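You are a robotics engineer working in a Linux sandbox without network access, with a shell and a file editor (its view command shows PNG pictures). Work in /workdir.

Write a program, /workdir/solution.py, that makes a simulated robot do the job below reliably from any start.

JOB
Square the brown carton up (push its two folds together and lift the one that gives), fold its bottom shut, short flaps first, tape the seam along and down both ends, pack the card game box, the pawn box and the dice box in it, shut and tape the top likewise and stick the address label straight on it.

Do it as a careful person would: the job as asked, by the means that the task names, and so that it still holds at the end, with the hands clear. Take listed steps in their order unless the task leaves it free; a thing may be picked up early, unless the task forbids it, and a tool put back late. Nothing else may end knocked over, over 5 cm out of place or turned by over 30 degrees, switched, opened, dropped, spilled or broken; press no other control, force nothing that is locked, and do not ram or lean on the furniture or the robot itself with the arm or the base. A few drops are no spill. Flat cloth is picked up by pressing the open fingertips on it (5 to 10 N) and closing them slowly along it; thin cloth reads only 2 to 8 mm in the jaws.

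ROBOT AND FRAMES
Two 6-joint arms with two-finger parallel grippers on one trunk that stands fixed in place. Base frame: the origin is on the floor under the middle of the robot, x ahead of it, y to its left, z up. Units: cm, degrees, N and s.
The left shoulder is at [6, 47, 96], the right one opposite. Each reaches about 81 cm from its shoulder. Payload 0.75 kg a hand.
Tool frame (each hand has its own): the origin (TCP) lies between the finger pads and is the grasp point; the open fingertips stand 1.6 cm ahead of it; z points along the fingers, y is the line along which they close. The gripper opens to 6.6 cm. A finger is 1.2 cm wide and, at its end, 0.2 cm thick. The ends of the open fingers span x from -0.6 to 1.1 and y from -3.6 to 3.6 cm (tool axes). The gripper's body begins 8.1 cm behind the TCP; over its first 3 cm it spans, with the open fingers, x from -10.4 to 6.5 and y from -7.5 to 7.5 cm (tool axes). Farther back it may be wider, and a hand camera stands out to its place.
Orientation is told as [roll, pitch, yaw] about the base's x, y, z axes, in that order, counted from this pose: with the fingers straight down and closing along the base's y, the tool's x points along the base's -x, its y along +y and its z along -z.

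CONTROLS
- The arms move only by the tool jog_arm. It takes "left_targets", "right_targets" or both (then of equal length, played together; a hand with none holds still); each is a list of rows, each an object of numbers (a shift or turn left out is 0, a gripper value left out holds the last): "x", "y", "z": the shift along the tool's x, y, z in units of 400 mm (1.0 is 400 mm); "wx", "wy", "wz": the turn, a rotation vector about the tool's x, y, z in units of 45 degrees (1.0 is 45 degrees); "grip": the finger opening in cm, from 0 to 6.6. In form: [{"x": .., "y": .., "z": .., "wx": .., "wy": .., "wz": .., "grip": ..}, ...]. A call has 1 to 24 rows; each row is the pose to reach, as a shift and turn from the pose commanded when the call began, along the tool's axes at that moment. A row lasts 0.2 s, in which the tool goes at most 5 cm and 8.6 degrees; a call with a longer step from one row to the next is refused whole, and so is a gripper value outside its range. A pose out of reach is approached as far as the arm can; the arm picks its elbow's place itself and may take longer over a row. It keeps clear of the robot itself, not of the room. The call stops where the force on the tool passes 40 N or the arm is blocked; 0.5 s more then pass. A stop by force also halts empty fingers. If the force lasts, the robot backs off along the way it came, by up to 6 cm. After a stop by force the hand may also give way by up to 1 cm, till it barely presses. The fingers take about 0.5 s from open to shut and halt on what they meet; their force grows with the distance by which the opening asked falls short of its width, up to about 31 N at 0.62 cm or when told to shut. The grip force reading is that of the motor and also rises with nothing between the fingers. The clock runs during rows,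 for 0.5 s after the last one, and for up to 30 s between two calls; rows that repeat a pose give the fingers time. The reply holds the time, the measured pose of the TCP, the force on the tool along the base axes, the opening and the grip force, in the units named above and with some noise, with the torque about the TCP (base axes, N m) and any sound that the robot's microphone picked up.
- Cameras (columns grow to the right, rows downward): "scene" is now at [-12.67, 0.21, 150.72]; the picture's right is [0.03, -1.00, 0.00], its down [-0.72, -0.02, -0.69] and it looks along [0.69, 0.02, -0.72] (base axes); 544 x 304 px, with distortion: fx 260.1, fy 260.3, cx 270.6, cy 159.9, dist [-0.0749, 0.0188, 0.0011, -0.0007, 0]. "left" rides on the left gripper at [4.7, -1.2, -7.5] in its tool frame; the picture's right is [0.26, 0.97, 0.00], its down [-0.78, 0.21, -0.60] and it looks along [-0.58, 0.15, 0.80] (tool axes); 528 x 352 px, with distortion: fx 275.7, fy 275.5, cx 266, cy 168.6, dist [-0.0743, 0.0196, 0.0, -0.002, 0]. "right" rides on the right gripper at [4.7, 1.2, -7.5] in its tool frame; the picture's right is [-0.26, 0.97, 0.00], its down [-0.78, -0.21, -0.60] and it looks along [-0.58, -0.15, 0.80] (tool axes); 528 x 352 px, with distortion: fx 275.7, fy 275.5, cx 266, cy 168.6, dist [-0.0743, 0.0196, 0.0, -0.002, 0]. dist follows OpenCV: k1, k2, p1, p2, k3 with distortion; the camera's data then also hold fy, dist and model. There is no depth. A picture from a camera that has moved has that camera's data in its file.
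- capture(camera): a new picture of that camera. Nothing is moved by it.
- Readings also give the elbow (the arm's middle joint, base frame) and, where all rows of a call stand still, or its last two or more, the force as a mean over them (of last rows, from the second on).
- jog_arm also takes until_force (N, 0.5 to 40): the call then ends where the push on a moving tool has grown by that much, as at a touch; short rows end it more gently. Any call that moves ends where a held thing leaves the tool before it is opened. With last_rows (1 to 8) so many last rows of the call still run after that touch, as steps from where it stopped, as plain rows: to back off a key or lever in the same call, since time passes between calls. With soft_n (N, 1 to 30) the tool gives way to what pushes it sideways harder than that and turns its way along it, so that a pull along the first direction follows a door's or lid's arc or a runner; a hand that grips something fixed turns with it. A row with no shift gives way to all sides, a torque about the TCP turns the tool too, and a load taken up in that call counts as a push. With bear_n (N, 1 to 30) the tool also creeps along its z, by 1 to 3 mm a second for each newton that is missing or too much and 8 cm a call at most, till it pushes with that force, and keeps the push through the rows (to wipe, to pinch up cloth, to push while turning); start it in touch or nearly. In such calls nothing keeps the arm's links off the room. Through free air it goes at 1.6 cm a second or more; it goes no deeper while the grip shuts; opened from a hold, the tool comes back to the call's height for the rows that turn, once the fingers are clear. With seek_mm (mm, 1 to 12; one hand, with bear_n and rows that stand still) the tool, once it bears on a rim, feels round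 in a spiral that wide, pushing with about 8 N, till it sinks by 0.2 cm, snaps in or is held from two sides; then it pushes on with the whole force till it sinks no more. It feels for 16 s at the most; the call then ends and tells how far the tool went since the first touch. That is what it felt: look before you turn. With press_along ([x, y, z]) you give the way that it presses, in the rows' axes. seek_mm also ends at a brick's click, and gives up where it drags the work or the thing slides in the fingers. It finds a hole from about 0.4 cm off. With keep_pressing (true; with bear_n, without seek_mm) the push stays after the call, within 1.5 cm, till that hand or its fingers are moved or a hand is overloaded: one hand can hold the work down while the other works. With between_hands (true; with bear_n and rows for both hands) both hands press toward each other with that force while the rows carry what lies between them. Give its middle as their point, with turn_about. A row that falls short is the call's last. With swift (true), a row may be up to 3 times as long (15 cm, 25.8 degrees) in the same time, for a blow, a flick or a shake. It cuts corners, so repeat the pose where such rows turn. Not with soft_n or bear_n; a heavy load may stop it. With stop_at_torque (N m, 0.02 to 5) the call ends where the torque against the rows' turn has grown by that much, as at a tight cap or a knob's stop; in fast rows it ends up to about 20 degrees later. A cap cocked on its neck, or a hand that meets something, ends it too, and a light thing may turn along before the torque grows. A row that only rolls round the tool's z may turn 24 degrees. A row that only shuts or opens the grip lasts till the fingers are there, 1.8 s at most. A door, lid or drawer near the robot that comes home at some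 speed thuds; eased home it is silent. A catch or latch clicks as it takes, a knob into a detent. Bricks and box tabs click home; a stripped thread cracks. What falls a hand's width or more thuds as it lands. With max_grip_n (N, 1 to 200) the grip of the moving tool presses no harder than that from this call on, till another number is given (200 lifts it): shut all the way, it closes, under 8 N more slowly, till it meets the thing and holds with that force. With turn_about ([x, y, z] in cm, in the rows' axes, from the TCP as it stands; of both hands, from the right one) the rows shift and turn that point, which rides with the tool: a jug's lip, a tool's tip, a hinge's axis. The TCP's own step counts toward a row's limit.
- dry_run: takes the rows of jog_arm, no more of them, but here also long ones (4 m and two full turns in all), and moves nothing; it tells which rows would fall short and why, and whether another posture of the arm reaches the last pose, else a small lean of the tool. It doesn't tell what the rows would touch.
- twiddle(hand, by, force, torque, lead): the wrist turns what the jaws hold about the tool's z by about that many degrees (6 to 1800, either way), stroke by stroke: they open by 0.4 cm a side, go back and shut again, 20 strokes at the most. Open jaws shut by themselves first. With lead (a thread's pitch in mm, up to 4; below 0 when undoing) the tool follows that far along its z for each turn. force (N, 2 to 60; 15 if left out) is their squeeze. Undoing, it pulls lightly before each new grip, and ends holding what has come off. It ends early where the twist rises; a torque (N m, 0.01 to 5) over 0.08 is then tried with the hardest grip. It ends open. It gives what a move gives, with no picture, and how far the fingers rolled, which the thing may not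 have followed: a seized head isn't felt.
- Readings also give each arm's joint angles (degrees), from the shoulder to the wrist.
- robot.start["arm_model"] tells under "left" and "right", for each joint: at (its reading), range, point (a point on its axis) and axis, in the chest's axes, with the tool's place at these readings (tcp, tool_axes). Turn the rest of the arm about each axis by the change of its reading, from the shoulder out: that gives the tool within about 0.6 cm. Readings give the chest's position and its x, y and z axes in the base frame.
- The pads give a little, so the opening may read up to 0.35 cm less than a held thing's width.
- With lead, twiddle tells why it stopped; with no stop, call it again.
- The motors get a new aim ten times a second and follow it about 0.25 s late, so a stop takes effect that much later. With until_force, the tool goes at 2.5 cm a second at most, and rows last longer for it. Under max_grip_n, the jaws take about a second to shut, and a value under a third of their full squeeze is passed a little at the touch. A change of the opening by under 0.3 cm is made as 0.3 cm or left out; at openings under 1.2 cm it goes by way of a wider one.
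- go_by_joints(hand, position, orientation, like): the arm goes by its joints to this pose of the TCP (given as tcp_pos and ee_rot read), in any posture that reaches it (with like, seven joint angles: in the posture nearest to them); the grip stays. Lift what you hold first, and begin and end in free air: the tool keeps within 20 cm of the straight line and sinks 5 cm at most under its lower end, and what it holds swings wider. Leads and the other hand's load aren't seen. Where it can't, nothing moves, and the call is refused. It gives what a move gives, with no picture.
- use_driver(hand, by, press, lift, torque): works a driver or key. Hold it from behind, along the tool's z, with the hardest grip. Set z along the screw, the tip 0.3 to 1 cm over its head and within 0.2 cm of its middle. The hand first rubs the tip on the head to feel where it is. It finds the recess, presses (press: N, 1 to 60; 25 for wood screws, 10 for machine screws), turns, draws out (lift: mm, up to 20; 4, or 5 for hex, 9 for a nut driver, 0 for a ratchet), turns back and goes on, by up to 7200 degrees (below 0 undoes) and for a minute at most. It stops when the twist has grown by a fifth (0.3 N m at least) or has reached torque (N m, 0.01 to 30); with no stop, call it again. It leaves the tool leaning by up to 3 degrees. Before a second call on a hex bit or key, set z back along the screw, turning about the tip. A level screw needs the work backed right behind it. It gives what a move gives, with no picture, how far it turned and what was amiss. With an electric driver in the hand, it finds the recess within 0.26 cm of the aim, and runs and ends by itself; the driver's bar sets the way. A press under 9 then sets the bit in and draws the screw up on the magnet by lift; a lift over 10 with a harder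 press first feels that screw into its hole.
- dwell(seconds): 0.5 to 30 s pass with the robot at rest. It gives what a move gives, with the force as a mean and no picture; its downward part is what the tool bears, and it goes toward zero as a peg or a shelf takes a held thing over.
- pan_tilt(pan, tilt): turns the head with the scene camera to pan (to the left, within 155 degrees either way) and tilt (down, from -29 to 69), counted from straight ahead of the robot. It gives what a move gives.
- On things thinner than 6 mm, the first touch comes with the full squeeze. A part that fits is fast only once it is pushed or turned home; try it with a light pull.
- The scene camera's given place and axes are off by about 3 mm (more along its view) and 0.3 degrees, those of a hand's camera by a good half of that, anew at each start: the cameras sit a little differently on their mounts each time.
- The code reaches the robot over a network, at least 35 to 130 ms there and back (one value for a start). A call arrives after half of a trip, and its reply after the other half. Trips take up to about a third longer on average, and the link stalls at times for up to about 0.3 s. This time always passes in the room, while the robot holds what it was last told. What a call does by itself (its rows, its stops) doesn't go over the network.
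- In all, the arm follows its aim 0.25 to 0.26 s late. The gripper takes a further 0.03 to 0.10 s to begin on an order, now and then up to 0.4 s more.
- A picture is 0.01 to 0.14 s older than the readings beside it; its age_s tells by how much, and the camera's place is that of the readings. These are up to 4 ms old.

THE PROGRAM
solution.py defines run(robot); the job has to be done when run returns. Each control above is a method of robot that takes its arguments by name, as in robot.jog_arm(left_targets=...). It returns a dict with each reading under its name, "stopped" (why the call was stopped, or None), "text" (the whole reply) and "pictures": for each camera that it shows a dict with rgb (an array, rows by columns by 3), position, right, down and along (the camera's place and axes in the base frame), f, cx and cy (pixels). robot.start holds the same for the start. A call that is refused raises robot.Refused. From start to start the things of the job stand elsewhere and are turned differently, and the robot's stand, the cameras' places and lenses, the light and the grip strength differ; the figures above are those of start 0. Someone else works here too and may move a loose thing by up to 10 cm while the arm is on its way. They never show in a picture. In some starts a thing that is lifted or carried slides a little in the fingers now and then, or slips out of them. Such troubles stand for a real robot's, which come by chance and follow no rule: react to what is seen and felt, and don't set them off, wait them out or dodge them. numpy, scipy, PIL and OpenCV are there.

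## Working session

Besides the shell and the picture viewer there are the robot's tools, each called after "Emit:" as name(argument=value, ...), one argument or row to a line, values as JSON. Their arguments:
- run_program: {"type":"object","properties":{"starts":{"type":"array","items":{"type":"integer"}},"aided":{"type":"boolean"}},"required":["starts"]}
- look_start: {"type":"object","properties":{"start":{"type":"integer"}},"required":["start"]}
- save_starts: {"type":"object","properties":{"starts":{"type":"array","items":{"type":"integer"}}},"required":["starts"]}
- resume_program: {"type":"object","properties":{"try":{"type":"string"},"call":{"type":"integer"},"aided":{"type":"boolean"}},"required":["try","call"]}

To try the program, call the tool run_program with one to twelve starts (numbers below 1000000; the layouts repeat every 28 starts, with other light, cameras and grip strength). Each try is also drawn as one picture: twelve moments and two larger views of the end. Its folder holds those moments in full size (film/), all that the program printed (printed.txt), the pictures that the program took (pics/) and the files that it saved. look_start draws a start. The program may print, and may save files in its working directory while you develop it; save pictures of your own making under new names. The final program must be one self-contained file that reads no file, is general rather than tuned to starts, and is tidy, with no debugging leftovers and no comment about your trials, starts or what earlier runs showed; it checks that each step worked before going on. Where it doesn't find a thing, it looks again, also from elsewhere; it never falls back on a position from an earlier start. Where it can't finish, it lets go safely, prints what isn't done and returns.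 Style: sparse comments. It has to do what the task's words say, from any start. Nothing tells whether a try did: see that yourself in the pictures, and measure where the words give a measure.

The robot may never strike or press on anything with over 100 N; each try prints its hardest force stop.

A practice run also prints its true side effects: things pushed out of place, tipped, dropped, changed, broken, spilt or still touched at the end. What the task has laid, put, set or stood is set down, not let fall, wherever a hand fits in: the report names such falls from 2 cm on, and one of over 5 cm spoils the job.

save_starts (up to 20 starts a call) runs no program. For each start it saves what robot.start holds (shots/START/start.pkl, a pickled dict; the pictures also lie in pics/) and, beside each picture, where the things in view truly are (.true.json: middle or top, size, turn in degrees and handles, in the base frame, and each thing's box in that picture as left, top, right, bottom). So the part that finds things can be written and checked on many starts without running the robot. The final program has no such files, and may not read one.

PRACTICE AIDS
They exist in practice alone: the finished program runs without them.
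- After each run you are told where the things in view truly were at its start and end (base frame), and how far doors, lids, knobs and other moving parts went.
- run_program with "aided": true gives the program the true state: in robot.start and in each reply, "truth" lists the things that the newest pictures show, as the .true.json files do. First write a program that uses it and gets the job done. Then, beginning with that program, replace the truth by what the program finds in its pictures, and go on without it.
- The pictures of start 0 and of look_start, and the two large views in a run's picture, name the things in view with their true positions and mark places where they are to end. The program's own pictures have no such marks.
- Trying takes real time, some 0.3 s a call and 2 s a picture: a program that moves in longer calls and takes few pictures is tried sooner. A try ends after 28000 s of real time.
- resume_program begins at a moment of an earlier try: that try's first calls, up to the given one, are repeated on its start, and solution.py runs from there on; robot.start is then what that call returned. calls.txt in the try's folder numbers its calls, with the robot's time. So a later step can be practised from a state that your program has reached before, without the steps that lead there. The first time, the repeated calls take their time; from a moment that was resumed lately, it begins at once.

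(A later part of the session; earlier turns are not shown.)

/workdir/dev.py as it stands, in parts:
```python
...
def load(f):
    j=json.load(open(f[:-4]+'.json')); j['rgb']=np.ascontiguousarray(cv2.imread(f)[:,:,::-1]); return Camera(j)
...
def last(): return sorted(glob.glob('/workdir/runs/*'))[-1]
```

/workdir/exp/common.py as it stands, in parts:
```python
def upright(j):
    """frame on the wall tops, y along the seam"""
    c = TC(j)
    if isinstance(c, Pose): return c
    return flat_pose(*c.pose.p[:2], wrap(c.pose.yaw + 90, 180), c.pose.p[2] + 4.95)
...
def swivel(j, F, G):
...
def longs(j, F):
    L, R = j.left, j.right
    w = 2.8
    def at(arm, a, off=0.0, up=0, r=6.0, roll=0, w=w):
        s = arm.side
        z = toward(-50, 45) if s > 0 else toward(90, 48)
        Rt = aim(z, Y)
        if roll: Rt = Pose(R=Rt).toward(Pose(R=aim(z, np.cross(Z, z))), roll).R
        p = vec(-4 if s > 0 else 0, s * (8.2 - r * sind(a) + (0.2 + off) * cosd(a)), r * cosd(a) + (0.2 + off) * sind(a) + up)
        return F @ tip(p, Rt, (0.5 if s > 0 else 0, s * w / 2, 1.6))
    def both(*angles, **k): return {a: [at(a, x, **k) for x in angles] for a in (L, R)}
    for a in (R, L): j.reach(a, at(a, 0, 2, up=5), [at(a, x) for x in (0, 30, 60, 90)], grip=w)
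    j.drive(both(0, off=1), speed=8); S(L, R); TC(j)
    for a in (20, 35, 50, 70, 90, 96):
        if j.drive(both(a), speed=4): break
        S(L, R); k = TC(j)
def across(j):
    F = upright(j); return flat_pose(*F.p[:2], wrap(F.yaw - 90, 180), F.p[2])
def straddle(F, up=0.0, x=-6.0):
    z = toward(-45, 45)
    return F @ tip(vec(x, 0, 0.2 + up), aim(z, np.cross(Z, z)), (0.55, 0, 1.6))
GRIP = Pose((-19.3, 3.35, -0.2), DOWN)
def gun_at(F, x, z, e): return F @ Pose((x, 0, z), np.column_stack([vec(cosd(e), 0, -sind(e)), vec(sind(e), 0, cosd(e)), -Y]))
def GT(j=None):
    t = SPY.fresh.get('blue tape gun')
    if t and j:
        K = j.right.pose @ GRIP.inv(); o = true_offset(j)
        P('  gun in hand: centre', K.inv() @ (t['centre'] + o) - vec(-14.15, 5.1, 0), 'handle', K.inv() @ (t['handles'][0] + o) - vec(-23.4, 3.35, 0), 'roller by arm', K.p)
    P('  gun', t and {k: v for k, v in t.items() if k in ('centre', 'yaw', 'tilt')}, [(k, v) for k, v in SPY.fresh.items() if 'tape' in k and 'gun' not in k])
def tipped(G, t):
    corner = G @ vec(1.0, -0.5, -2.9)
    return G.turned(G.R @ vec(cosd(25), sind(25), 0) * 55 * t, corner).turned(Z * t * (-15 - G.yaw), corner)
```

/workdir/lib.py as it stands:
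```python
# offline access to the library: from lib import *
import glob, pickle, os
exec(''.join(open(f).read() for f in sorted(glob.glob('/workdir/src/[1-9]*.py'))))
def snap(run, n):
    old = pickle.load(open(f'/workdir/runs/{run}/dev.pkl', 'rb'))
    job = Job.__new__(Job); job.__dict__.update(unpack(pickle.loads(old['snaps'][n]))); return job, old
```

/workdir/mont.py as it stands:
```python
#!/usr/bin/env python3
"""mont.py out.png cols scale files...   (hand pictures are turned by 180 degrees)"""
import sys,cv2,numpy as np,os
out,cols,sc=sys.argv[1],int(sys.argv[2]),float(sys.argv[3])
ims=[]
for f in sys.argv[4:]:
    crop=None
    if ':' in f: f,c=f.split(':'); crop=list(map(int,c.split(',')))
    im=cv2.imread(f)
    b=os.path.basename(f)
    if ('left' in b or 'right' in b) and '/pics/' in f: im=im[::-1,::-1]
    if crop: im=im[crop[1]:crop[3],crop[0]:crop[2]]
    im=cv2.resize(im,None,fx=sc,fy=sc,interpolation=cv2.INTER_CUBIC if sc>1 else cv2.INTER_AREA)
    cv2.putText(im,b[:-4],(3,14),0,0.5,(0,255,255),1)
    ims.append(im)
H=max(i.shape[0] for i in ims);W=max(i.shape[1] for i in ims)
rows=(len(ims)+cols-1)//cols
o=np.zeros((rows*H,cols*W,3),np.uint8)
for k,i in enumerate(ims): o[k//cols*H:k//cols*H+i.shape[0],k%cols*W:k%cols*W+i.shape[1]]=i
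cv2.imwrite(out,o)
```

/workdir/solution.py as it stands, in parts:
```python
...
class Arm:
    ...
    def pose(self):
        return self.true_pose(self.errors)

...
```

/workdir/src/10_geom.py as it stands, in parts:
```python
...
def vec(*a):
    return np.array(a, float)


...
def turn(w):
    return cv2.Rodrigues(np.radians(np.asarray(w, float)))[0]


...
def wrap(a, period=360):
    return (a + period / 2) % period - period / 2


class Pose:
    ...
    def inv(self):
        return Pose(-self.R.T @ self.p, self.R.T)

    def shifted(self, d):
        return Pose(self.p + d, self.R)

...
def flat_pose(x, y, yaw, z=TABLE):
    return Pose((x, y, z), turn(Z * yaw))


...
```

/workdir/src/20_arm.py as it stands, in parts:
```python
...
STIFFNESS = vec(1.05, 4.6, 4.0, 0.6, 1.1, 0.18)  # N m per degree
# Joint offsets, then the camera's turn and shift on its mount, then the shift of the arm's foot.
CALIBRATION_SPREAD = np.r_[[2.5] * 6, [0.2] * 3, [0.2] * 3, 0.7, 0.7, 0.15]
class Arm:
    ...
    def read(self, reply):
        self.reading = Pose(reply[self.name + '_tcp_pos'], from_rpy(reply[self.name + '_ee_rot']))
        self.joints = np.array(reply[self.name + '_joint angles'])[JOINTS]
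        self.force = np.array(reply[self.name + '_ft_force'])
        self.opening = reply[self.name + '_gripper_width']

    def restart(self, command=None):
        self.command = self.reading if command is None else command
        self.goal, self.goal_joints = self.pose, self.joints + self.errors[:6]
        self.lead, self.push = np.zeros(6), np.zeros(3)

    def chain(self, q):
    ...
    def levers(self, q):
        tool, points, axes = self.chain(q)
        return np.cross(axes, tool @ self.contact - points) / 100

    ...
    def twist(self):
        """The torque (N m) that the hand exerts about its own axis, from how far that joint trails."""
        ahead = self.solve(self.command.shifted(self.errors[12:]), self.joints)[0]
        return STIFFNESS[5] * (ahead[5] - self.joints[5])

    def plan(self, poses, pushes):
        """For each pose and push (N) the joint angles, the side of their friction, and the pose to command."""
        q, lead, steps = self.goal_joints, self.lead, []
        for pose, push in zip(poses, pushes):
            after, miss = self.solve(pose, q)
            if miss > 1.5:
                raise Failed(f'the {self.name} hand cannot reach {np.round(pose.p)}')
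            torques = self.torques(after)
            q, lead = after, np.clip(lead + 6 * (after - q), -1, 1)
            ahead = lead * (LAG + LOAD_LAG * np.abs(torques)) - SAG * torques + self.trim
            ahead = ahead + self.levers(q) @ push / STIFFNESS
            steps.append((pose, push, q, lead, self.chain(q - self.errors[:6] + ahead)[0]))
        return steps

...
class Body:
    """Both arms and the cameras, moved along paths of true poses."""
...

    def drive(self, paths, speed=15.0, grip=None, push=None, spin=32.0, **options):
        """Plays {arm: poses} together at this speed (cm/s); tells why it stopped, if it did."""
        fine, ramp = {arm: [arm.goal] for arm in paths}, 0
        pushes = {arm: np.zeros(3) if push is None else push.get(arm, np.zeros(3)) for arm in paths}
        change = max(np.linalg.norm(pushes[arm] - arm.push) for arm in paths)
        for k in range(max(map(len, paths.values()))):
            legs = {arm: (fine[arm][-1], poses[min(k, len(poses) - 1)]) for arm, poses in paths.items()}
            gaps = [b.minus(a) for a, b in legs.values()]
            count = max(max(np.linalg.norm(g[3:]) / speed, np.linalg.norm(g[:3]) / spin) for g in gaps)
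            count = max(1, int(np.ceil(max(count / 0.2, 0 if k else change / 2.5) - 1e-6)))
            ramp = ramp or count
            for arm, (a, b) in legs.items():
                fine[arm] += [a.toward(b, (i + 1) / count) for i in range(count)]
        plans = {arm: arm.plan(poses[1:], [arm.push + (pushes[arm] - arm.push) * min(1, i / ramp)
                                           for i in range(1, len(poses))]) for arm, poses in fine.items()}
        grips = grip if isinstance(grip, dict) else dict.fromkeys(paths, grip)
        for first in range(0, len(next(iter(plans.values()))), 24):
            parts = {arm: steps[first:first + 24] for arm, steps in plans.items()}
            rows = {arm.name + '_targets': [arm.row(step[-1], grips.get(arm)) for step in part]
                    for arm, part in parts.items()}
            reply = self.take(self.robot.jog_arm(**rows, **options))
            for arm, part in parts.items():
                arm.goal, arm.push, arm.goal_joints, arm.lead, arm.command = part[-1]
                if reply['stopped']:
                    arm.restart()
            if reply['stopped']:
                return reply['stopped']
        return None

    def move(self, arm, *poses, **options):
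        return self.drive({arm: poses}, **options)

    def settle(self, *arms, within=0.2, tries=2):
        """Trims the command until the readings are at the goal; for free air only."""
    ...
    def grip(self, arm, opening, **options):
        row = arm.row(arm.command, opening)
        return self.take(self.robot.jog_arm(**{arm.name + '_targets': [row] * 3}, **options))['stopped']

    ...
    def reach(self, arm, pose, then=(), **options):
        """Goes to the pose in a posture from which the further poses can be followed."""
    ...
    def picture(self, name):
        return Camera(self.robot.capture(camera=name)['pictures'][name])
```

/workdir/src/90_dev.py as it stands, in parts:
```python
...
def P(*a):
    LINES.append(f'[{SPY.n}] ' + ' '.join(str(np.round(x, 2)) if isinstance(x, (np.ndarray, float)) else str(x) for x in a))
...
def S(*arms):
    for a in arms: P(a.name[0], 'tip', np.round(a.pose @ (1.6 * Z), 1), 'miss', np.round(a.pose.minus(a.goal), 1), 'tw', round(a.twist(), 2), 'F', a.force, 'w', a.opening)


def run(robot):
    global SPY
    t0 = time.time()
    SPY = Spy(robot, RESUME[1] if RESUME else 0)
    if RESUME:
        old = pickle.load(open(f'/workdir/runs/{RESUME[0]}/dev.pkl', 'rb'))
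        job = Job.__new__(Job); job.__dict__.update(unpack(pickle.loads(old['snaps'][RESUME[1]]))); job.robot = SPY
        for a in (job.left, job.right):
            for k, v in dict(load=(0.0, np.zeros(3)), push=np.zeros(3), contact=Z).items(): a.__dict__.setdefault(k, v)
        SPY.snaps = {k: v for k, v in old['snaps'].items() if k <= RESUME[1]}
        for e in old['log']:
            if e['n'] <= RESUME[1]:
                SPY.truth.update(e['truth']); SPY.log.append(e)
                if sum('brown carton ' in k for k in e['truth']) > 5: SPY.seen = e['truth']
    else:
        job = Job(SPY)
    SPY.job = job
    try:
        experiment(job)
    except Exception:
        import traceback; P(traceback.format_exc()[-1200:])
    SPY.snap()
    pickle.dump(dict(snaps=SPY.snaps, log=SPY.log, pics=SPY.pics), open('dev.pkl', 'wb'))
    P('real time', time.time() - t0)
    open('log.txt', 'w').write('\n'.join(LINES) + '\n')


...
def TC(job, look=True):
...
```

```bash
cd /workdir && ./lg; D=$(ls -d runs/* | tail -1); python3 mont.py tmp/m.png 4 3 $(ls $D/pics/*scene.png | tail -4 | sed 's/$/:190,10,340,200/'); cp tmp/m.png tmp/a.png;  python3 mont.py tmp/b.png 3 1.13 $(ls $D/pics/*left.png | tail -3); python3 -c "
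import cv2,numpy as np
a,b=cv2.imread('tmp/a.png'),cv2.imread('tmp/b.png'); w=min(a.shape[1],b.shape[1]); cv2.imwrite('tmp/m.png',np.vstack([a[:,:w],b[:,:w]]))"
```

```text
runs/042_start0
[164] want [12.4 -5.  88. ] roller [11.96 -0.36 -5.28] tw 0.62 F [-5.8 -2.5 -4.3] w 2.17
[165] want [12.4 -0.5 88. ] roller [11.99 -0.23 -0.34] tw 0.5 F [ 3.6  0.6 -7.6] w 2.17
[166] want [12.4  0.5 88. ] roller [11.76 -0.14  1.08] tw -0.22 F [-0.8  0.3 -5.8] w 2.17
[167] want [12.4  2.  88. ] roller [12.39 -0.19  2.15] tw -0.18 F [-10.4  -3.4  -5.5] w 2.17
[168] want [12.4  5.  85. ] roller [12.41 -0.31  5.06] tw -0.24 F [ 7.2  2.1 -4.8] w 2.17
[171] want [ 9.  4. 80.] roller [8.65 0.12 3.9 ] tw -0.2 F [ 9.5  1.8 -3.6] w 2.17
[172] want [ 7.  3. 80.] roller [6.68 0.05 2.86] tw -0.2 F [ 8.7  2.  -4. ] w 2.17
[173]   gun in hand: centre [ 0.36  0.04 -0.01] handle [ 0.26 -0.07  0.18] roller by arm [ 49.86 -13.56  96.83]
[173]   gun {'centre': [52.2, -13.5, 111.3], 'yaw': 11.0, 'tilt': 91} []
[174] SOUND heard: rip
[174] want [ 7.   1.5 80. ] roller [6.67 0.11 1.81] tw -0.27 F [0.3 0.5 9.1] w 2.17
[175] SOUND heard: rip
[175] want [ 5.   1.5 80. ] roller [ 5.41 -0.37  1.78] tw 0.1 F [6.7 1.3 4.1] w 2.17
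[176] SOUND heard: rip
[176] want [ 3.   1.5 80. ] roller [ 3.38 -0.49  1.78] tw 0.07 F [5.4 1.1 4.6] w 2.17
[177]   gun in hand: centre [ 0.36 -0.01  0.01] handle [ 0.23 -0.05  0.17] roller by arm [ 46.6  -14.29  95.75]
[177]   gun {'centre': [48.3, -14.2, 110.3], 'yaw': 4.0, 'tilt': 90} []
[179] want [ 3.  6. 80.] roller [ 2.83 -0.15  6.07] tw -0.2 F [ 2.8  0.3 -7.3] w 2.17
[181] real time 55.44
```

View /workdir/tmp/m.png

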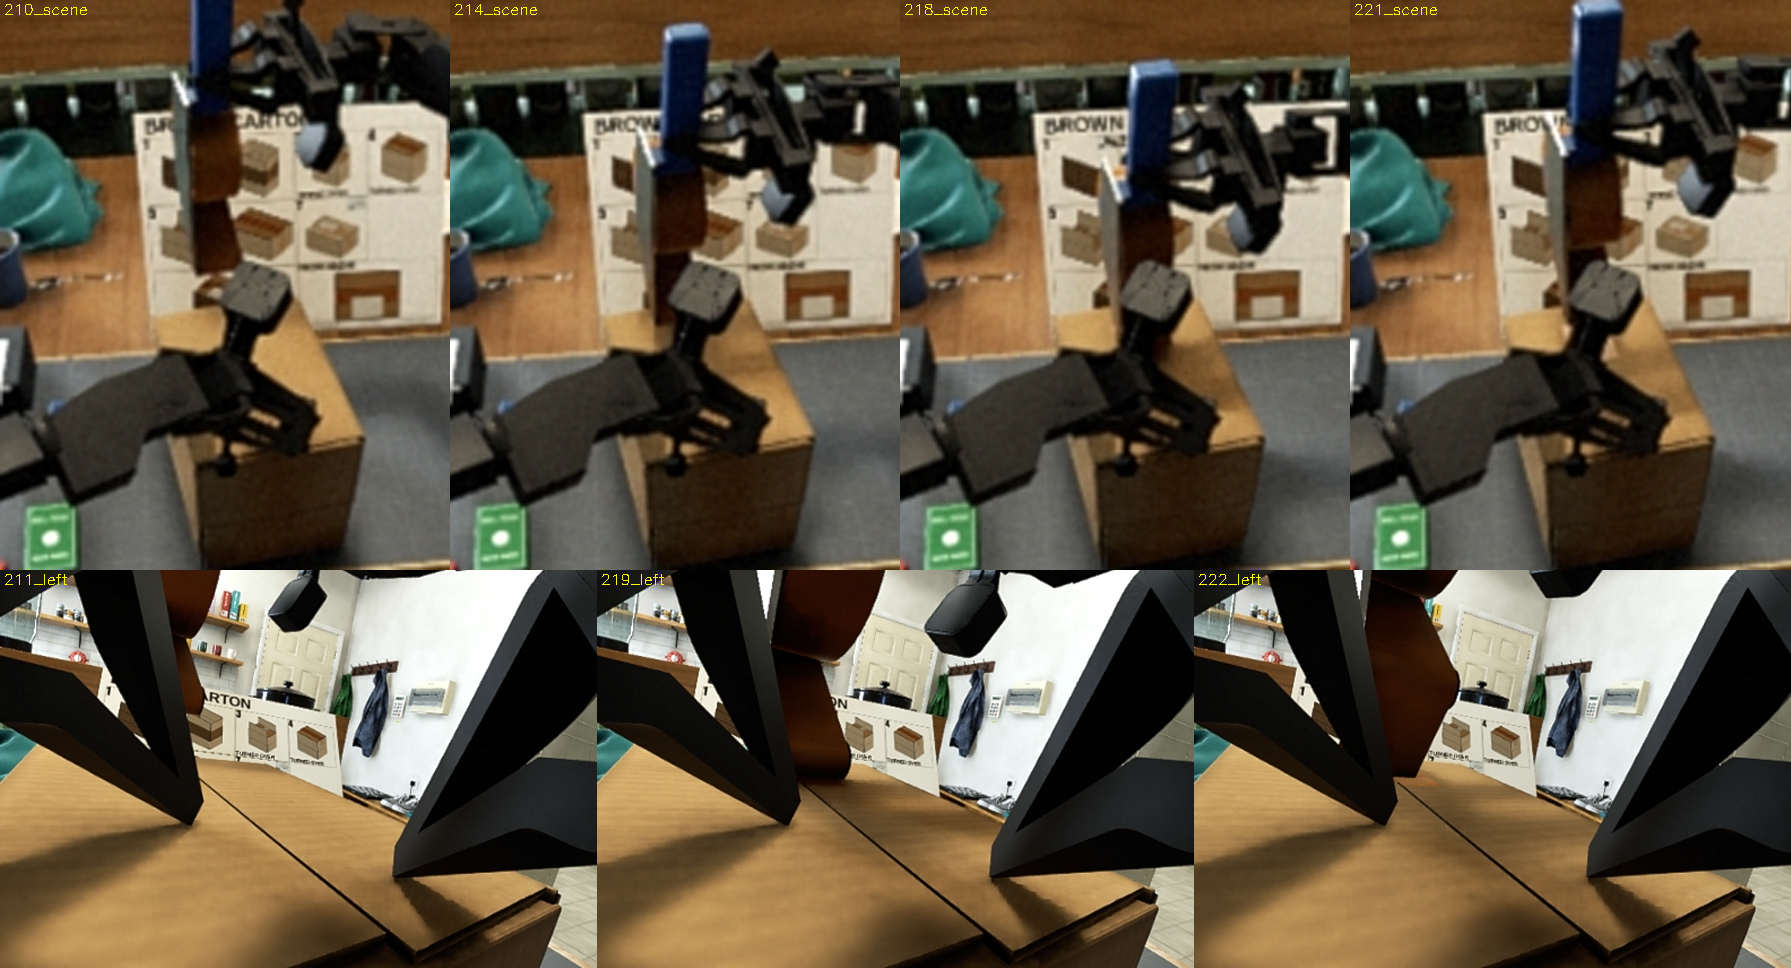

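```bash
cd /workdir
cat > exp/b.py <<'E'
def experiment(j):
    L, R = j.left, j.right
    F = j.planned
    R.contact = GRIP.inv() @ np.zeros(3)
    def go(x, z, e, fx=0, fz=0, speed=3):
        j.move(R, gun_at(F, x, z, e) @ GRIP, speed=speed, push={R: F.R @ vec(fx, 0, fz)})
        P('want', vec(x, z, e), 'roller', F.inv() @ (R.pose @ GRIP.inv()).p, 'tw', R.twist(), 'F', R.force, 'w', R.opening)
    R.push = F.R @ vec(-0.5, 0, 0)
    go(12.4, -5, 96, -3, 0); go(12.4, -4, 96, -3, 0); go(12.4, -4, 103, -3, 0); go(12.4, -5, 103, -4, 0)
    for k, f in enumerate((4.5, 5, 5.5, 6, 7, 8)): go(12.4, -5 + 0.7 * k, 103, -f, 0)
    j.picture('scene'); GT(j)
E
./mk exp/b.py 039_start0 163
```

```text
ok time 9
right [15. 40. 14. 89. 80. 75.] [ 15.  63.  60.  93.  82. 113.]
```

Emit:
resume_program(
  try="039_start0",
  call=163,
  aided=true,
)

```text
start 0: the program ran to its end; ended at 244 s after 7 calls; force stops 0; side effects: swap carton back bottom is still touched; swap carton front bottom is still touched; swap gun is still touched; picture: runs/043_start0/film.png
truly, at the start (base frame, cm): card game box middle [38.0, 9.3, 77.0], turned -94.0 degrees; brown carton inside top [42.0, -8.8, 84.2], turned -97.0 degrees; pawn box middle [53.7, 5.5, 77.4], turned -16.0 degrees; dice box middle [33.9, 17.3, 76.9], turned -115.0 degrees; address label middle [60.5, 16.8, 83.4], turned -97.0 degrees; brown carton front bottom flap middle [37.4, -8.3, 76.1], turned to 0.0 degrees (shut 90.0, open 0.0); brown carton left bottom flap middle [38.1, -5.3, 76.7], turned to 0.0 degrees (shut 90.0, open 0.0); brown carton back bottom flap middle [35.6, -24.2, 77.0], turned to 0.0 degrees (shut 90.0, open 0.0); brown carton left wall middle [46.8, -6.3, 76.7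], turned to 2.0 degrees (shut 90.0, open 0.0); brown carton back wall middle [44.6, -25.2, 77.0], turned to 178.0 degrees (shut 90.0, open 0.0); packing board middle [47.5, -17.5, 75.4], turned -97.0 degrees; label feeder middle [63.1, 16.5, 79.6], turned -97.0 degrees; brown carton left top flap middle [55.5, -7.3, 76.7], turned to 0.0 degrees (shut 90.0, open 0.0); brown carton front top flap middle [55.5, -10.4, 76.1], turned to 0.0 degrees (shut 90.0, open 0.0); brown carton back top flap middle [53.7, -26.2, 77.0], turned to 0.0 degrees (shut 90.0, open 0.0)
truly, at the end (base frame, cm): brown carton middle [42.6, -6.1, 89.0], turned -177.0 degrees; card game box middle [38.0, 9.3, 77.0], turned -94.0 degrees; brown carton inside top [42.9, -14.3, 93.5], turned -177.0 degrees; dice box middle [33.9, 17.3, 76.9], turned -115.0 degrees; address label middle [60.5, 16.8, 83.4], turned -97.0 degrees; brown carton right bottom flap middle [35.5, -14.8, 93.3], turned to 96.3 degrees (shut 90.0, open 0.0); brown carton back bottom flap middle [42.5, -18.4, 94.1], turned to 90.4 degrees (shut 90.0, open 0.0); brown carton front bottom flap middle [42.8, -10.2, 94.1], turned to 90.4 degrees (shut 90.0, open 0.0); brown carton right wall middle [31.4, -14.8, 89.0], turned to 87.6 degrees (shut 90.0, open 0.0); blue tape gun middle [62.4, -12.6, 102.5], turned 176.0 degrees; brown carton back wall middle [42.6, -22.5, 89.0], turned to 92.4 degrees (shut 90.0, open 0.0); brown carton left bottom flap middle [49.7, -13.9, 93.3], turned to 96.2 degrees (shut 90.0, open 0.0); brown carton right top flap middle [31.4, -14.8, 80.3], turned to 0.0 degrees (shut 90.0, open 0.0); brown carton front top flap middle [42.6, -6.2, 79.9], turned to 0.9 degrees (shut 90.0, open 0.0);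 brown carton left wall middle [53.8, -13.8, 89.0], turned to 87.6 degrees (shut 90.0, open 0.0); packing board middle [47.5, -17.5, 75.4], turned -97.0 degrees
truly, parts that move: brown carton front bottom flap turns from 90 (shut) to 0 (open) degrees: 0 at the start, 0 to 90.4 on the way, 90.4 at the end; brown carton left bottom flap turns from 90 (shut) to 0 (open) degrees: 0 at the start, 0 to 96.2 on the way, 96.2 at the end; brown carton back bottom flap turns from 90 (shut) to 0 (open) degrees: 0 at the start, 0 to 90.4 on the way, 90.4 at the end; brown carton left wall turns from 90 (shut) to 0 (open) degrees: 2 at the start, 2 to 87.6 on the way, 87.6 at the end; brown carton back wall turns from 90 (shut) to 0 (open) degrees: 178 at the start, 92.4 to 178 on the way, 92.4 at the end; brown carton left top flap turns from 90 (shut) to 0 (open) degrees: 0 at the start, 0 to 0 on the way, 0 at the end; brown carton front top flap turns from 90 (shut) to 0 (open) degrees: 0 at the start, 0 to 1.2 on the way, 0.9 at the end; brown carton back top flap turns from 90 (shut) to 0 (open) degrees: 0 at the start, 0 to 0 on the way, 0 at the end
```

```bash
cd /workdir && ./lg
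```

```text
runs/043_start0
[164] want [12.4 -5.  96. ] roller [12.06 -0.1  -5.16] tw 0.29 F [-8.7 -2.8 -4.4] w 2.17
[165] want [12.4 -4.  96. ] roller [12.07 -0.14 -4.4 ] tw 0.29 F [-5.6 -1.3 -6.3] w 2.17
[166] want [ 12.4  -4.  103. ] roller [11.96 -0.08 -2.38] tw 0.78 F [-2.  -0.4 -3.2] w 2.17
[167] SOUND heard: rip
[167] want [ 12.4  -5.  103. ] roller [11.65 -0.35 -3.06] tw 0.68 F [11.4  1.5 -5.8] w 2.18
[168] want [ 12.4  -5.  103. ] roller [11.36 -0.4  -3.34] tw 0.78 F [13.5  1.8 -3.9] w 2.23
[169] SOUND heard: rip
[169] want [ 12.4  -4.3 103. ] roller [11.29 -0.29 -2.21] tw 0.37 F [ 3.8  0.1 -4.3] w 2.23
[170] want [ 12.4  -3.6 103. ] roller [10.91  0.34 -3.46] tw 0.54 F [-4.4 -2.4 -3.8] w 2.25
[170] line 671, in run
    experiment(job)
    ~~~~~~~~~~^^^^^
  File "solution.py", line 772, in experiment
    for k, f in enumerate((4.5, 5, 5.5, 6, 7, 8)): go(12.4, -5 + 0.7 * k, 103, -f, 0)
                                                   ~~^^^^^^^^^^^^^^^^^^^^^^^^^^^^^^^^
  File "solution.py", line 768, in go
    j.move(R, gun_at(F, x, z, e) @ GRIP, speed=speed, push={R: F.R @ vec(fx, 0, fz)})
    ~~~~~~^^^^^^^^^^^^^^^^^^^^^^^^^^^^^^^^^^^^^^^^^^^^^^^^^^^^^^^^^^^^^^^^^^^^^^^^^^^
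  File "solution.py", line 379, in move
    return self.drive({arm: poses}, **options)
           ~~~~~~~~~~^^^^^^^^^^^^^^^^^^^^^^^^^
  File "solution.py", line 362, in drive
    plans = {arm: arm.plan(poses[1:], [arm.push + (pushes[arm] - arm.push) * min(1, i / ramp)
                  ~~~~~~~~^^^^^^^^^^^^^^^^^^^^^^^^^^^^^^^^^^^^^^^^^^^^^^^^^^^^^^^^^^^^^^^^^^^
                                       for i in range(1, len(poses))]) for arm, poses in fine.items()}
                                       ^^^^^^^^^^^^^^^^^^^^^^^^^^^^^^^
  File "solution.py", line 322, in plan
    raise Failed(f'the {self.name} hand cannot reach {np.round(pose.p)}')
<run_path>.Failed: the right hand cannot reach [ 63. -13. 109.]

[170] real time 23.75
```

```bash
cd /workdir && cat >> exp/common.py <<'E'
def take_gun(j):
    R = j.right
    G = j.gun = flat_pose(57.7 + .39, -53.05 + .15, 3.4, 78.8)
    j.reach(R, (G @ GRIP).shifted(8 * Z), [G @ GRIP], grip=5.5)
    j.move(R, G @ GRIP, speed=6); j.grip(R, 0)
    R.load = (0.2, GRIP.inv() @ vec(-15, 4.5, 0))
    j.move(R, *[tipped(G, t) @ GRIP for t in np.linspace(0, 1, 7)[1:]], speed=6, spin=20)
    R.load = (0.35, GRIP.inv() @ vec(-12, 4.5, 0)); R.contact = GRIP.inv() @ np.zeros(3)
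def goer(j, F):
    R = j.right
    def go(x, z, e, fx=0, fz=0, speed=3, y=0):
        j.move(R, gun_at(F.shifted(F.R @ Y * y), x, z, e) @ GRIP, speed=speed, push={R: F.R @ vec(fx, 0, fz)})
        P('want', vec(x, z, e, fx, fz), 'roller', F.inv() @ (R.pose @ GRIP.inv()).p, 'tw', R.twist(), 'F', R.force @ F.R, 'w', R.opening, SPY.last.get('heard', ''))
    return go
E
sed -i "s/            for line in r.get('text', '').split('\\\\n'):/            for line in r.get('text', '').split('\\\\n')[:0 if r.get('heard') == 'rip' else 99]:/" src/90_dev.py
cat > exp/b.py <<'E'
def experiment(j):
    L, R = j.left, j.right
    F = across(j); G = flat_pose(42, -15, -25, F.p[2])
    q = Pose(R=turn(90 * Z)); j.planned = G
    swivel(j, F @ q, G @ q)
    F = j.planned = across(j)
    longs(j, F)
    F = j.planned = across(j)
    j.move(L, straddle(F), grip=6.6, speed=5, push={L: -12 * Z}); S(L)
    j.move(R, R.goal.shifted(vec(0, -3, 4)), speed=6); F = j.planned = across(j)
    j.move(R, R.goal.shifted(vec(0, -18, 4)))
    take_gun(j)
    go = goer(j, F)
    j.move(R, R.goal.shifted(6 * Z), speed=10)
    go(16, -2, 90, y=-13, speed=12); go(15, -5, 90, speed=10); j.settle(R); TC(j); GT(j)
    go(13, -5, 90)
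    for k, f in enumerate((2, 3, 4, 5, 5.5)): go(12.4, -5 + 0.7 * k, 92, -f, 0)
    TC(j); GT(j)
E
./mk exp/b.py 037_start0 120
```

```text
Traceback (most recent call last):
  File "solution.py", line 671, in run
    experiment(job)
    ~~~~~~~~~~^^^^^
  File "solution.py", line 783, in experiment
    longs(j, F)
    ~~~~~^^^^^^
  File "solution.py", line 742, in longs
    for a in (R, L): j.reach(a, at(a, 0, 2, up=5), [at(a, x) for x in (0, 30, 60, 90)], grip=w)
                     ~~~~~~~^^^^^^^^^^^^^^^^^^^^^^^^^^^^^^^^^^^^^^^^^^^^^^^^^^^^^^^^^^^^^^^^^^^
  File "solution.py", line 416, in reach
    raise Failed(f'the {arm.name} arm has no posture for the work at {np.round(pose.p)}')
sol.Failed: the right arm has no posture for the work at [ 51. -19. 107.]

[130] real time 0.29
 time 11
right [34.  8. 66.  0. 85. 32.] [37. 16. 87.  0. 99. 60.]
```

```bash
cd /workdir && python3 - <<'E'
s=open('exp/common.py').read()
s=s.replace("    F = upright(j); return flat_pose(*F.p[:2], wrap(F.yaw - 90, 180), F.p[2])","    F = upright(j)\n    return F if F is j.__dict__.get('planned') and j.__dict__.get('isx') else flat_pose(*F.p[:2], wrap(F.yaw - 90, 180), F.p[2])")
open('exp/common.py','w').write(s)
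s=open('exp/b.py').read()
s=s.replace("j.planned = G","j.planned = G; j.isx = True")
open('exp/b.py','w').write(s)
E
./mk exp/b.py 037_start0 120
```

```text
NEAR 155 right table 0.5 gun
ok time 62
right [-28. -15.  66.  -0.  33. -31.] [ 37.  32. 125. 108. 104.  69.]
left [  39.    1.   57.    7.   35. -133.] [63. 40. 87. 27. 67. 13.]
```

Emit:
resume_program(
  try="037_start0",
  call=120,
  aided=true,
)

```text
start 0: the program ran to its end; ended at 245 s after 47 calls; force stops 1, the hardest at 40 N; side effects: swap carton back bottom is still touched; swap gun is still touched; swap carton front bottom is still touched; picture: runs/044_start0/film.png
truly, at the start (base frame, cm): card game box middle [38.0, 9.3, 77.0], turned -94.0 degrees; brown carton inside top [42.0, -8.8, 84.2], turned -97.0 degrees; pawn box middle [53.7, 5.5, 77.4], turned -16.0 degrees; dice box middle [33.9, 17.3, 76.9], turned -115.0 degrees; address label middle [60.5, 16.8, 83.4], turned -97.0 degrees; brown carton front bottom flap middle [37.4, -8.3, 76.1], turned to 0.0 degrees (shut 90.0, open 0.0); brown carton left bottom flap middle [38.1, -5.3, 76.7], turned to 0.0 degrees (shut 90.0, open 0.0); brown carton back bottom flap middle [35.6, -24.2, 77.0], turned to 0.0 degrees (shut 90.0, open 0.0); brown carton left wall middle [46.8, -6.3, 76.7], turned to 2.0 degrees (shut 90.0, open 0.0); brown carton back wall middle [44.6, -25.2, 77.0], turned to 178.0 degrees (shut 90.0, open 0.0); packing board middle [47.5, -17.5, 75.4], turned -97.0 degrees; label feeder middle [63.1, 16.5, 79.6], turned -97.0 degrees; brown carton left top flap middle [55.5, -7.3, 76.7], turned to 0.0 degrees (shut 90.0, open 0.0); brown carton front top flap middle [55.5, -10.4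, 76.1], turned to 0.0 degrees (shut 90.0, open 0.0); brown carton back top flap middle [53.7, -26.2, 77.0], turned to 0.0 degrees (shut 90.0, open 0.0)
truly, at the end (base frame, cm): card game box middle [38.0, 9.3, 77.0], turned -94.0 degrees; pawn box middle [54.8, 5.1, 77.4], turned -13.0 degrees; dice box middle [33.9, 17.3, 76.9], turned -115.0 degrees; address label middle [60.5, 16.8, 83.4], turned -97.0 degrees; brown carton right bottom flap middle [38.8, -7.1, 93.3], turned to 95.3 degrees (shut 90.0, open 0.0); brown carton back bottom flap middle [42.8, -16.7, 98.2], turned to 0.7 degrees (shut 90.0, open 0.0); blue tape gun middle [62.4, -16.1, 106.4], turned 114.0 degrees; brown carton right wall middle [35.0, -5.7, 89.0], turned to 87.6 degrees (shut 90.0, open 0.0); brown carton front bottom flap middle [47.2, -5.2, 94.9], turned to 78.4 degrees (shut 90.0, open 0.0); brown carton back wall middle [42.8, -16.8, 89.0], turned to 92.4 degrees (shut 90.0, open 0.0); brown carton left bottom flap middle [52.4, -11.2, 93.4], turned to 94.3 degrees (shut 90.0, open 0.0); brown carton right top flap middle [35.0, -5.7, 80.3], turned to -0.1 degrees (shut 90.0, open 0.0); brown carton back top flap middle [42.7, -17.1, 79.9], turned to -3.5 degrees (shut 90.0, open 0.0); brown carton left wall middle [56.2, -12.6, 89.0], turned to 87.6 degrees (shut 90.0, open 0.0); packing board middle [47.5, -17.5, 75.4], turned -97.0 degrees; brown carton left top flap middle [56.2, -12.6, 80.3], turned to 0.8 degrees (shut 90.0, open 0.0)
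truly, parts that move: brown carton front bottom flap turns from 90 (shut) to 0 (open) degrees: 0 at the start, -1.4 to 81.9 on the way, 78.4 at the end; brown carton left bottom flap turns from 90 (shut) to 0 (open) degrees: 0 at the start, 0 to 155.5 on the way, 94.3 at the end; brown carton back bottom flap turns from 90 (shut) to 0 (open) degrees: 0 at the start, -2.5 to 21 on the way, 0.7 at the end; brown carton left wall turns from 90 (shut) to 0 (open) degrees: 2 at the start, 2 to 90 on the way, 87.6 at the end; brown carton back wall turns from 90 (shut) to 0 (open) degrees: 178 at the start, 90 to 178 on the way, 92.4 at the end; brown carton left top flap turns from 90 (shut) to 0 (open) degrees: 0 at the start, 0 to 0.8 on the way, 0.8 at the end; brown carton front top flap turns from 90 (shut) to 0 (open) degrees: 0 at the start, 0 to 5 on the way, 5 at the end; brown carton back top flap turns from 90 (shut) to 0 (open) degrees: 0 at the start, -19.2 to 1.6 on the way, -3.5 at the end
```

```bash
cd /workdir && ./lg | grep -v ' tip '
```

```text
runs/044_start0
[121]   C [ 42.  -14.1  89. ] yaw -0.4 z [-0.  0. -1.] th 87.6 bottom l=96 r=96 f=-1 b=0 top l=-0 r=0 b=1
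[126]   C [ 41.9 -15.4  90.2] yaw -25.2 z [-0.02 -0.05 -1.  ] th 87.6 bottom l=96 r=96 f=-1 b=-2 top l=-0 r=0 b=1
[130]   C [ 41.9 -15.1  89. ] yaw -25.0 z [ 0.  0. -1.] th 87.6 bottom l=96 r=96 f=-1 b=0 top l=-0 r=0 b=1
[134]   C [ 41.9 -15.1  89. ] yaw -25.0 z [-0.  0. -1.] th 87.6 bottom l=96 r=96 f=-1 b=0 top r=0 f=1 b=1
[136]   C [ 42.7 -14.9  89. ] yaw -24.8 z [ 0.  0. -1.] th 87.6 bottom l=96 r=96 f=10 b=12 top r=0 f=1 b=1
[138]   C [ 44.3 -14.6  89. ] yaw -20.6 z [ 0. -0. -1.] th 87.6 bottom l=96 r=96 f=20 b=17 top r=0 f=1 b=0
[140]   C [ 44.8 -13.7  89. ] yaw -22.0 z [ 0.  0. -1.] th 87.6 bottom l=96 r=95 f=45 b=21 top l=-0 r=0 b=-6
[142]   C [ 45.5 -12.1  88.7] yaw -21.9 z [ 0.  0. -1.] th 87.6 bottom l=94 r=95 f=72 b=20 top l=-0 r=0 b=-18
[144]   C [ 45.9 -11.5  88.7] yaw -24.2 z [ 0. -0. -1.] th 90.0 bottom l=94 r=95 f=78 b=20 top r=-0 b=-19
[145] STOPPED jog_arm stopped in row 1 (right hand): the force on the tool passed its limit at 40 N (the readings are from after the stop); the commanded pose is now the measured one
[146]   C [ 46.3 -10.1  89. ] yaw -21.6 z [ 0.  0. -1.] th 88.6 bottom l=94 r=95 f=82 b=3 top l=1 r=-0 b=-9
[147] STOPPED jog_arm stopped in row 2 (right hand): the held thing left the tool; the commanded pose is now the measured one
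[149]   C [ 46.9 -10.   89. ] yaw -24.8 z [ 0. -0. -1.] th 87.6 bottom l=94 r=95 f=79 b=0 top r=-0 b=-5
[156] want [16. -2. 90.  0.  0.] roller [ 15.83 -12.7   -1.24] tw -0.15 F [ 2.03  0.38 -6.5 ] w 2.17 
[157] want [15. -5. 90.  0.  0.] roller [14.75  0.43 -4.51] tw -0.05 F [-4.9  -3.47 -4.1 ] w 2.17 
[160]   C [ 47. -10.  89.] yaw -24.7 z [ 0.  0. -1.] th 87.6 bottom l=94 r=95 f=79 b=0 top r=-0 b=-5
[160]   gun in hand: centre [-0.25 -0.06 -0.4 ] handle [-0.4   0.02 -0.25] roller by arm [ 60.78 -16.19  89.3 ]
[160]   gun {'centre': [65.1, -18.2, 103.7], 'yaw': 85.0, 'tilt': 91} []
[161] want [13. -5. 90.  0.  0.] roller [13.02  0.2  -4.69] tw -0.31 F [ 7.83  5.93 -5.8 ] w 2.17 
[162] want [12.4 -5.  92.  -2.   0. ] roller [12.62  0.37 -4.47] tw 0.37 F [ 1.78 -0.28 -3.6 ] w 2.17 
[163] want [12.4 -4.3 92.  -3.   0. ] roller [12.34  0.34 -3.83] tw 0.46 F [ 5.96  1.87 -7.2 ] w 2.17 
[164] want [12.4 -3.6 92.  -4.   0. ] roller [11.54  0.74 -3.09] tw 0.59 F [ 5.33  1.58 -8.2 ] w 2.17 
[165] want [12.4 -2.9 92.  -5.   0. ] roller [11.22  0.81 -2.43] tw 0.75 F [ 5.49  0.99 -8.1 ] w 2.17 
[166] want [12.4 -2.2 92.  -5.5  0. ] roller [10.94  0.86 -1.65] tw 0.76 F [ 5.06  1.68 -7.3 ] w 2.17 
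[167]   C [46. -9. 89.] yaw -18.0 z [-0. -0. -1.] th 87.6 bottom l=94 r=95 f=78 b=1 top r=-0 b=-4
[167]   gun in hand: centre [-0.23  0.07 -0.41] handle [-0.29 -0.11 -0.25] roller by arm [ 57.23 -13.79  92.32]
[167]   gun {'centre': [62.4, -16.1, 106.4], 'yaw': 114.0, 'tilt': 92} []
[167] real time 163.37
```

```bash
cd /workdir && python3 - <<'E'
from lib import *
for run,ns,Fc in (('044_start0',range(133,146,2),(41.9,-15.1,-25)),('037_start0',range(124,138,2),(42,-14.1,-0.4))):
    F=flat_pose(*Fc,93.95)
    for n in ns:
        try: j,old=snap(run,n)
        except KeyError: continue
        o=[]
        for a in (j.left,j.right):
            at=vec(0.5 if a.side>0 else 0,a.side*1.4,1.6)
            o+=[a.name[0],'goal',(F.inv()@(a.goal@at)).round(1),'is',(F.inv()@(a.pose@at)).round(1),'F',(a.force@F.R).round(0)]
        print(n,*o)
E
grep ' C ' runs/037_start0/log.txt | tail -8; cat runs/032_start0/solution.py | sed -n '/^def experiment/,$p'; grep ' C ' runs/032_start0/log.txt
```

```text
133 l goal [-4.   9.4  6. ] is [-3.8  9.4  5.9] F [ 1. -1.  1.] r goal [ 0.  -9.4  6. ] is [ 0.1 -9.4  5.9] F [ 1. -1.  3.]
135 l goal [-4.   6.4  5.7] is [-3.1  7.9  5.7] F [-10.   9.  -1.] r goal [ 0.  -6.3  5.7] is [ 0.7 -6.7  5.7] F [-0. -8.  2.]
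137 l goal [-4.   4.9  5.1] is [-2.3  7.7  5.4] F [-7. 10.  3.] r goal [ 0.  -4.9  5.1] is [ 0.8 -5.6  5. ] F [ -2. -10.   3.]
139 l goal [-4.   3.8  4.1] is [-1.9  6.8  4.3] F [-2.  8.  3.] r goal [ 0.  -3.7  4.1] is [ 1.  -4.1  4.6] F [ -3. -13.   8.]
141 l goal [-4.   2.7  2.3] is [-2.1  5.2  2.6] F [-4.  8.  2.] r goal [ 0.  -2.6  2.3] is [ 1.  -2.6  4.3] F [ -2. -11.  18.]
143 l goal [-4.   2.2  0.2] is [-3.6  2.4  0.6] F [ 1. -0.  5.] r goal [ 0.  -2.2  0.2] is [ 1.2 -1.7  4.1] F [ -3. -15.  36.]
145 l goal [-3.6  2.3 -0. ] is [-3.6  2.3 -0. ] F [-3.  2.  1.] r goal [ 1.3 -1.7  3.8] is [ 1.3 -1.7  3.8] F [-1.  0.  0.]
124 l goal [-4.   9.4  6. ] is [-4.1  9.4  6. ] F [ 1. -1.  2.] r goal [-0.  -9.4  6. ] is [ 0.  -9.6  5.9] F [0. 0. 2.]
126 l goal [-4.   6.4  5.7] is [-3.4  7.1  5.7] F [-4. 12. -0.] r goal [-0.  -6.3  5.7] is [ 0.9 -7.4  5.7] F [-4. -8.  1.]
128 l goal [-4.   5.   5.1] is [-3.1  5.7  5.3] F [-4. 13.  3.] r goal [-0.  -4.9  5.1] is [ 1.2 -6.4  5.1] F [-3. -9.  2.]
130 l goal [-4.   3.8  4.1] is [-2.9  4.4  4.7] F [-5. 13.  4.] r goal [-0.  -3.7  4.1] is [ 1.3 -5.1  4.3] F [ 0. -7.  4.]
132 l goal [-4.   2.7  2.3] is [-2.9  3.1  3.3] F [-2.  9.  4.] r goal [-0.  -2.6  2.3] is [ 1.2 -3.8  2.6] F [ 5. -4.  6.]
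134 l goal [-4.   2.2  0.2] is [-3.   2.7  1. ] F [ 3. -1.  7.] r goal [-0.  -2.2  0.2] is [ 1.  -3.   0.7] F [ 3. -2.  8.]
136 l goal [-4.   2.3 -0.4] is [-3.   2.6  0.6] F [1. 2. 8.] r goal [-0.  -2.2 -0.4] is [ 0.9 -2.9  0.4] F [ 2. -5. 13.]
[120]   C [ 42.  -14.1  89. ] yaw -0.4 z [-0.  0. -1.] th 87.6 bottom l=96 r=96 f=-1 b=0 top l=-0 r=0 b=1
[125]   C [ 42.  -14.1  89. ] yaw -0.4 z [-0.  0. -1.] th 87.6 bottom l=96 r=96 f=-1 b=0 top r=0 f=1 b=1
[127]   C [ 42.7 -14.2  89. ] yaw 0.7 z [-0.  0. -1.] th 87.6 bottom l=96 r=96 f=11 b=11 top l=-0 r=0 f=0 b=1
[129]   C [ 43.3 -14.2  89. ] yaw 3.1 z [ 0.  0. -1.] th 87.6 bottom l=96 r=96 f=24 b=24 top l=-0 r=0 f=0 b=1
[131]   C [ 43.4 -14.4  89. ] yaw 3.4 z [-0.  0. -1.] th 87.6 bottom l=96 r=96 f=39 b=42 top l=-0 r=0 f=-0 b=1
[133]   C [ 43.3 -14.3  89. ] yaw 3.3 z [-0.  0. -1.] th 87.6 bottom l=96 r=96 f=60 b=65 top r=0 f=0 b=1
[135]   C [ 43.2 -14.   89. ] yaw 3.2 z [ 0. -0. -1.] th 87.6 bottom l=96 r=96 f=87 b=88 top r=0 f=2 b=-1
[137]   C [ 43.2 -14.   89. ] yaw 3.3 z [ 0.  0. -1.] th 87.6 bottom l=96 r=96 f=90 b=90 top r=0 f=2 b=-1
def experiment(j):
    L, R = j.left, j.right
    j.move(R, R.goal.shifted(vec(0, -15, 5)))
    c = j.planned = TC(j)
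    def wid(a): return float(np.interp(a, [45, 75], [3.0, 1.3]))
    def at(arm, a, off=0.0, up=0):
        s = arm.side
        pitch = np.interp(a, [90, 130], [55, 63]); r = np.interp(a, [45, 90], [6.0, 5.2])
        h, d, n = c.flap('right' if s > 0 else 'left', BOTTOM, a)
        inward = -(c.pose.R @ c.wall('right' if s > 0 else 'left')[3])
        Rt = aim(inward * cosd(pitch) - Z * sind(pitch), s * Z)
        return tip(c.pose @ (h + d * r + n * (0.2 + off)) + up * Z, Rt, (0, -s * wid(a) / 2, 1.6))
    def both(*angles, **k): return {a: [at(a, x, **k) for x in angles] for a in (L, R)}
    for a in (R, L): j.reach(a, at(a, 0, 4, up=4), [at(a, x) for x in (0, 30, 60, 90, 130)], grip=3)
    j.drive(both(0, off=1))
    j.drive(both(10, 20, 30, 45), speed=4); S(L, R); TC(j)
    for a in (60, 75, 90, 105, 120, 135):
        j.drive(both(a), speed=4, grip=wid(a)); S(L, R); k = TC(j)
        if abs(k.angle - 83) > 15: break
    j.drive(both(120, 100, 80, 60), speed=4); TC(j)
    j.drive(both(30, off=3, up=3)); TC(j); j.robot.dwell(seconds=5); TC(j)
[60]   C [ 43.9 -14.6  89. ] yaw -75.5 z [ 0. -0. -1.] th 83.2 bottom l=-0 r=0 f=1 b=0 top l=-0 b=0
[67]   C [ 44.7 -14.7  89. ] yaw -75.1 z [-0. -0. -1.] th 82.9 bottom l=34 r=36 f=-2 b=-2 top l=-0 r=0 f=2
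[69]   C [ 44.6 -14.8  89. ] yaw -74.8 z [ 0.  0. -1.] th 83.4 bottom l=53 r=50 f=-5 b=-5 top l=-0 r=0 f=1
[71]   C [ 44.3 -14.5  89. ] yaw -75.0 z [-0. -0. -1.] th 84.6 bottom l=66 r=56 f=-7 b=-4 top l=-0 r=0 f=0
[73]   C [ 44.5 -14.6  89. ] yaw -75.5 z [-0. -0. -1.] th 87.0 bottom l=79 r=69 f=-5 b=-2 top l=-0 r=0 f=1
[75]   C [ 44.3 -14.6  89. ] yaw -75.7 z [ 0.  0. -1.] th 87.6 bottom l=101 r=99 f=-1 b=-2 top l=-0 r=0 f=-0
[77]   C [ 44.2 -14.6  89. ] yaw -75.7 z [ 0. -0. -1.] th 87.6 bottom l=115 r=116 f=-1 b=-2 top l=-0 r=0 b=3
[79]   C [ 44.2 -14.7  89. ] yaw -75.6 z [ 0. -0. -1.] th 87.3 bottom l=115 r=128 f=-1 b=-2 top l=-0 r=0 b=3
[81]   C [ 44.3 -14.6  89. ] yaw -75.5 z [ 0.  0. -1.] th 87.6 bottom l=62 r=66 f=-1 b=-2 top l=-0 r=0 b=2
[83]   C [ 44.3 -14.6  89. ] yaw -75.5 z [ 0.  0. -1.] th 87.6 bottom l=62 r=66 f=-1 b=-2 top l=-0 r=0 b=2
[85]   C [ 44.3 -14.6  89. ] yaw -75.5 z [ 0.  0. -1.] th 87.6 bottom l=62 r=66 f=-1 b=-2 top l=-0 r=0 b=2
```

```bash
cd /workdir
python3 - <<'E'
s=open('src/20_arm.py').read()
s=s.replace("        self.lead, self.push = np.zeros(6), np.zeros(3)\n","        self.lead, self.push, self.strain = np.zeros(6), np.zeros(3), np.zeros(6)\n")
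s=s.replace('''    def plan(self, poses, pushes):
        """For each pose and push (N) the joint angles, the side of their friction, and the pose to command."""
        q, lead, steps = self.goal_joints, self.lead, []
        for pose, push in zip(poses, pushes):
''','''    def plan(self, poses, push, strain, ramp):
        """For each pose the push (N), the joint angles, the side of their friction, and the pose to command."""
        q, lead, steps = self.goal_joints, self.lead, []
        efforts = np.linspace(np.r_[self.push, self.strain], np.r_[push, strain], ramp + 1)
        for k, pose in enumerate(poses):
            push, strain = np.split(efforts[min(k + 1, ramp)], [3])
''')
s=s.replace("ahead = ahead + self.levers(q) @ push / STIFFNESS","ahead = ahead + self.levers(q) @ push / STIFFNESS + strain")
s=s.replace("steps.append((pose, push, q, lead,","steps.append((pose, push, strain, q, lead,")
s=s.replace("def drive(self, paths, speed=15.0, grip=None, push=None, spin=32.0, **options):","def drive(self, paths, speed=15.0, grip=None, push=None, firm=False, spin=32.0, **options):")
s=s.replace('''        plans = {arm: arm.plan(poses[1:], [arm.push + (pushes[arm] - arm.push) * min(1, i / ramp)
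                                           for i in range(1, len(poses))]) for arm, poses in fine.items()}
''','''        plans = {arm: arm.plan(poses[1:], pushes[arm], arm.needed_strain() * firm, ramp) for arm, poses in fine.items()}
''')
s=s.replace("arm.goal, arm.push, arm.goal_joints,","arm.goal, arm.push, arm.strain, arm.goal_joints,")
s=s.replace('''    def plan(self''','''    def needed_strain(self):
        """How far to lead the soft joints so that they stop giving way to the present load."""
        miss = self.goal_joints - self.joints - self.errors[:6]
        return np.clip(self.strain + 0.8 * miss, -MOST_STRAIN, MOST_STRAIN)

    def plan(self''')
s=s.replace("# Joint offsets, then","MOST_STRAIN = vec(3.0, 0.0, 0.0, 2.0, 1.2, 1.0)\n# Joint offsets, then")
open('src/20_arm.py','w').write(s)
s=open('src/90_dev.py').read()
s=s.replace("contact=Z).items()","contact=Z, strain=np.zeros(6)).items()")
open('src/90_dev.py','w').write(s)
s=open('exp/common.py').read()
s=s.replace('''    for a in (20, 35, 50, 70, 90, 96):
        if j.drive(both(a), speed=4): break
        S(L, R); k = TC(j)
''','''    for a, h, v in ((8, 1.5, 0), (20, 3, 0.5), (35, 4, 2), (50, 4, 3), (70, 3, 5), (90, 1, 8)):
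        if j.drive(both(a), speed=4, firm=True, push={k: F.R @ vec(0, -k.side * h, -v) for k in (L, R)}): break
        P(*[np.round((k.pose.p - k.goal.p) @ F.R, 1) for k in (L, R)], L.strain, R.strain)
        if a in (20, 50, 90): k = TC(j)
''')
open('exp/common.py','w').write(s)
s=open('exp/b.py').read()
a=s.index("    F = across(j); G"); b=s.index("    F = j.planned = across(j)")
s=s[:a]+s[b:]
open('exp/b.py','w').write(s)
E
./mk exp/b.py 044_start0 129
```

```text
NEAR 152 right table 0.5 gun
ok time 50
right [-28. -15.  82.  -0.  34. -31.] [ 35.  32. 125. 108. 104.  69.]
left [  39.    1.   57.    7.   35. -133.] [63. 41. 87. 27. 67. 13.]
```

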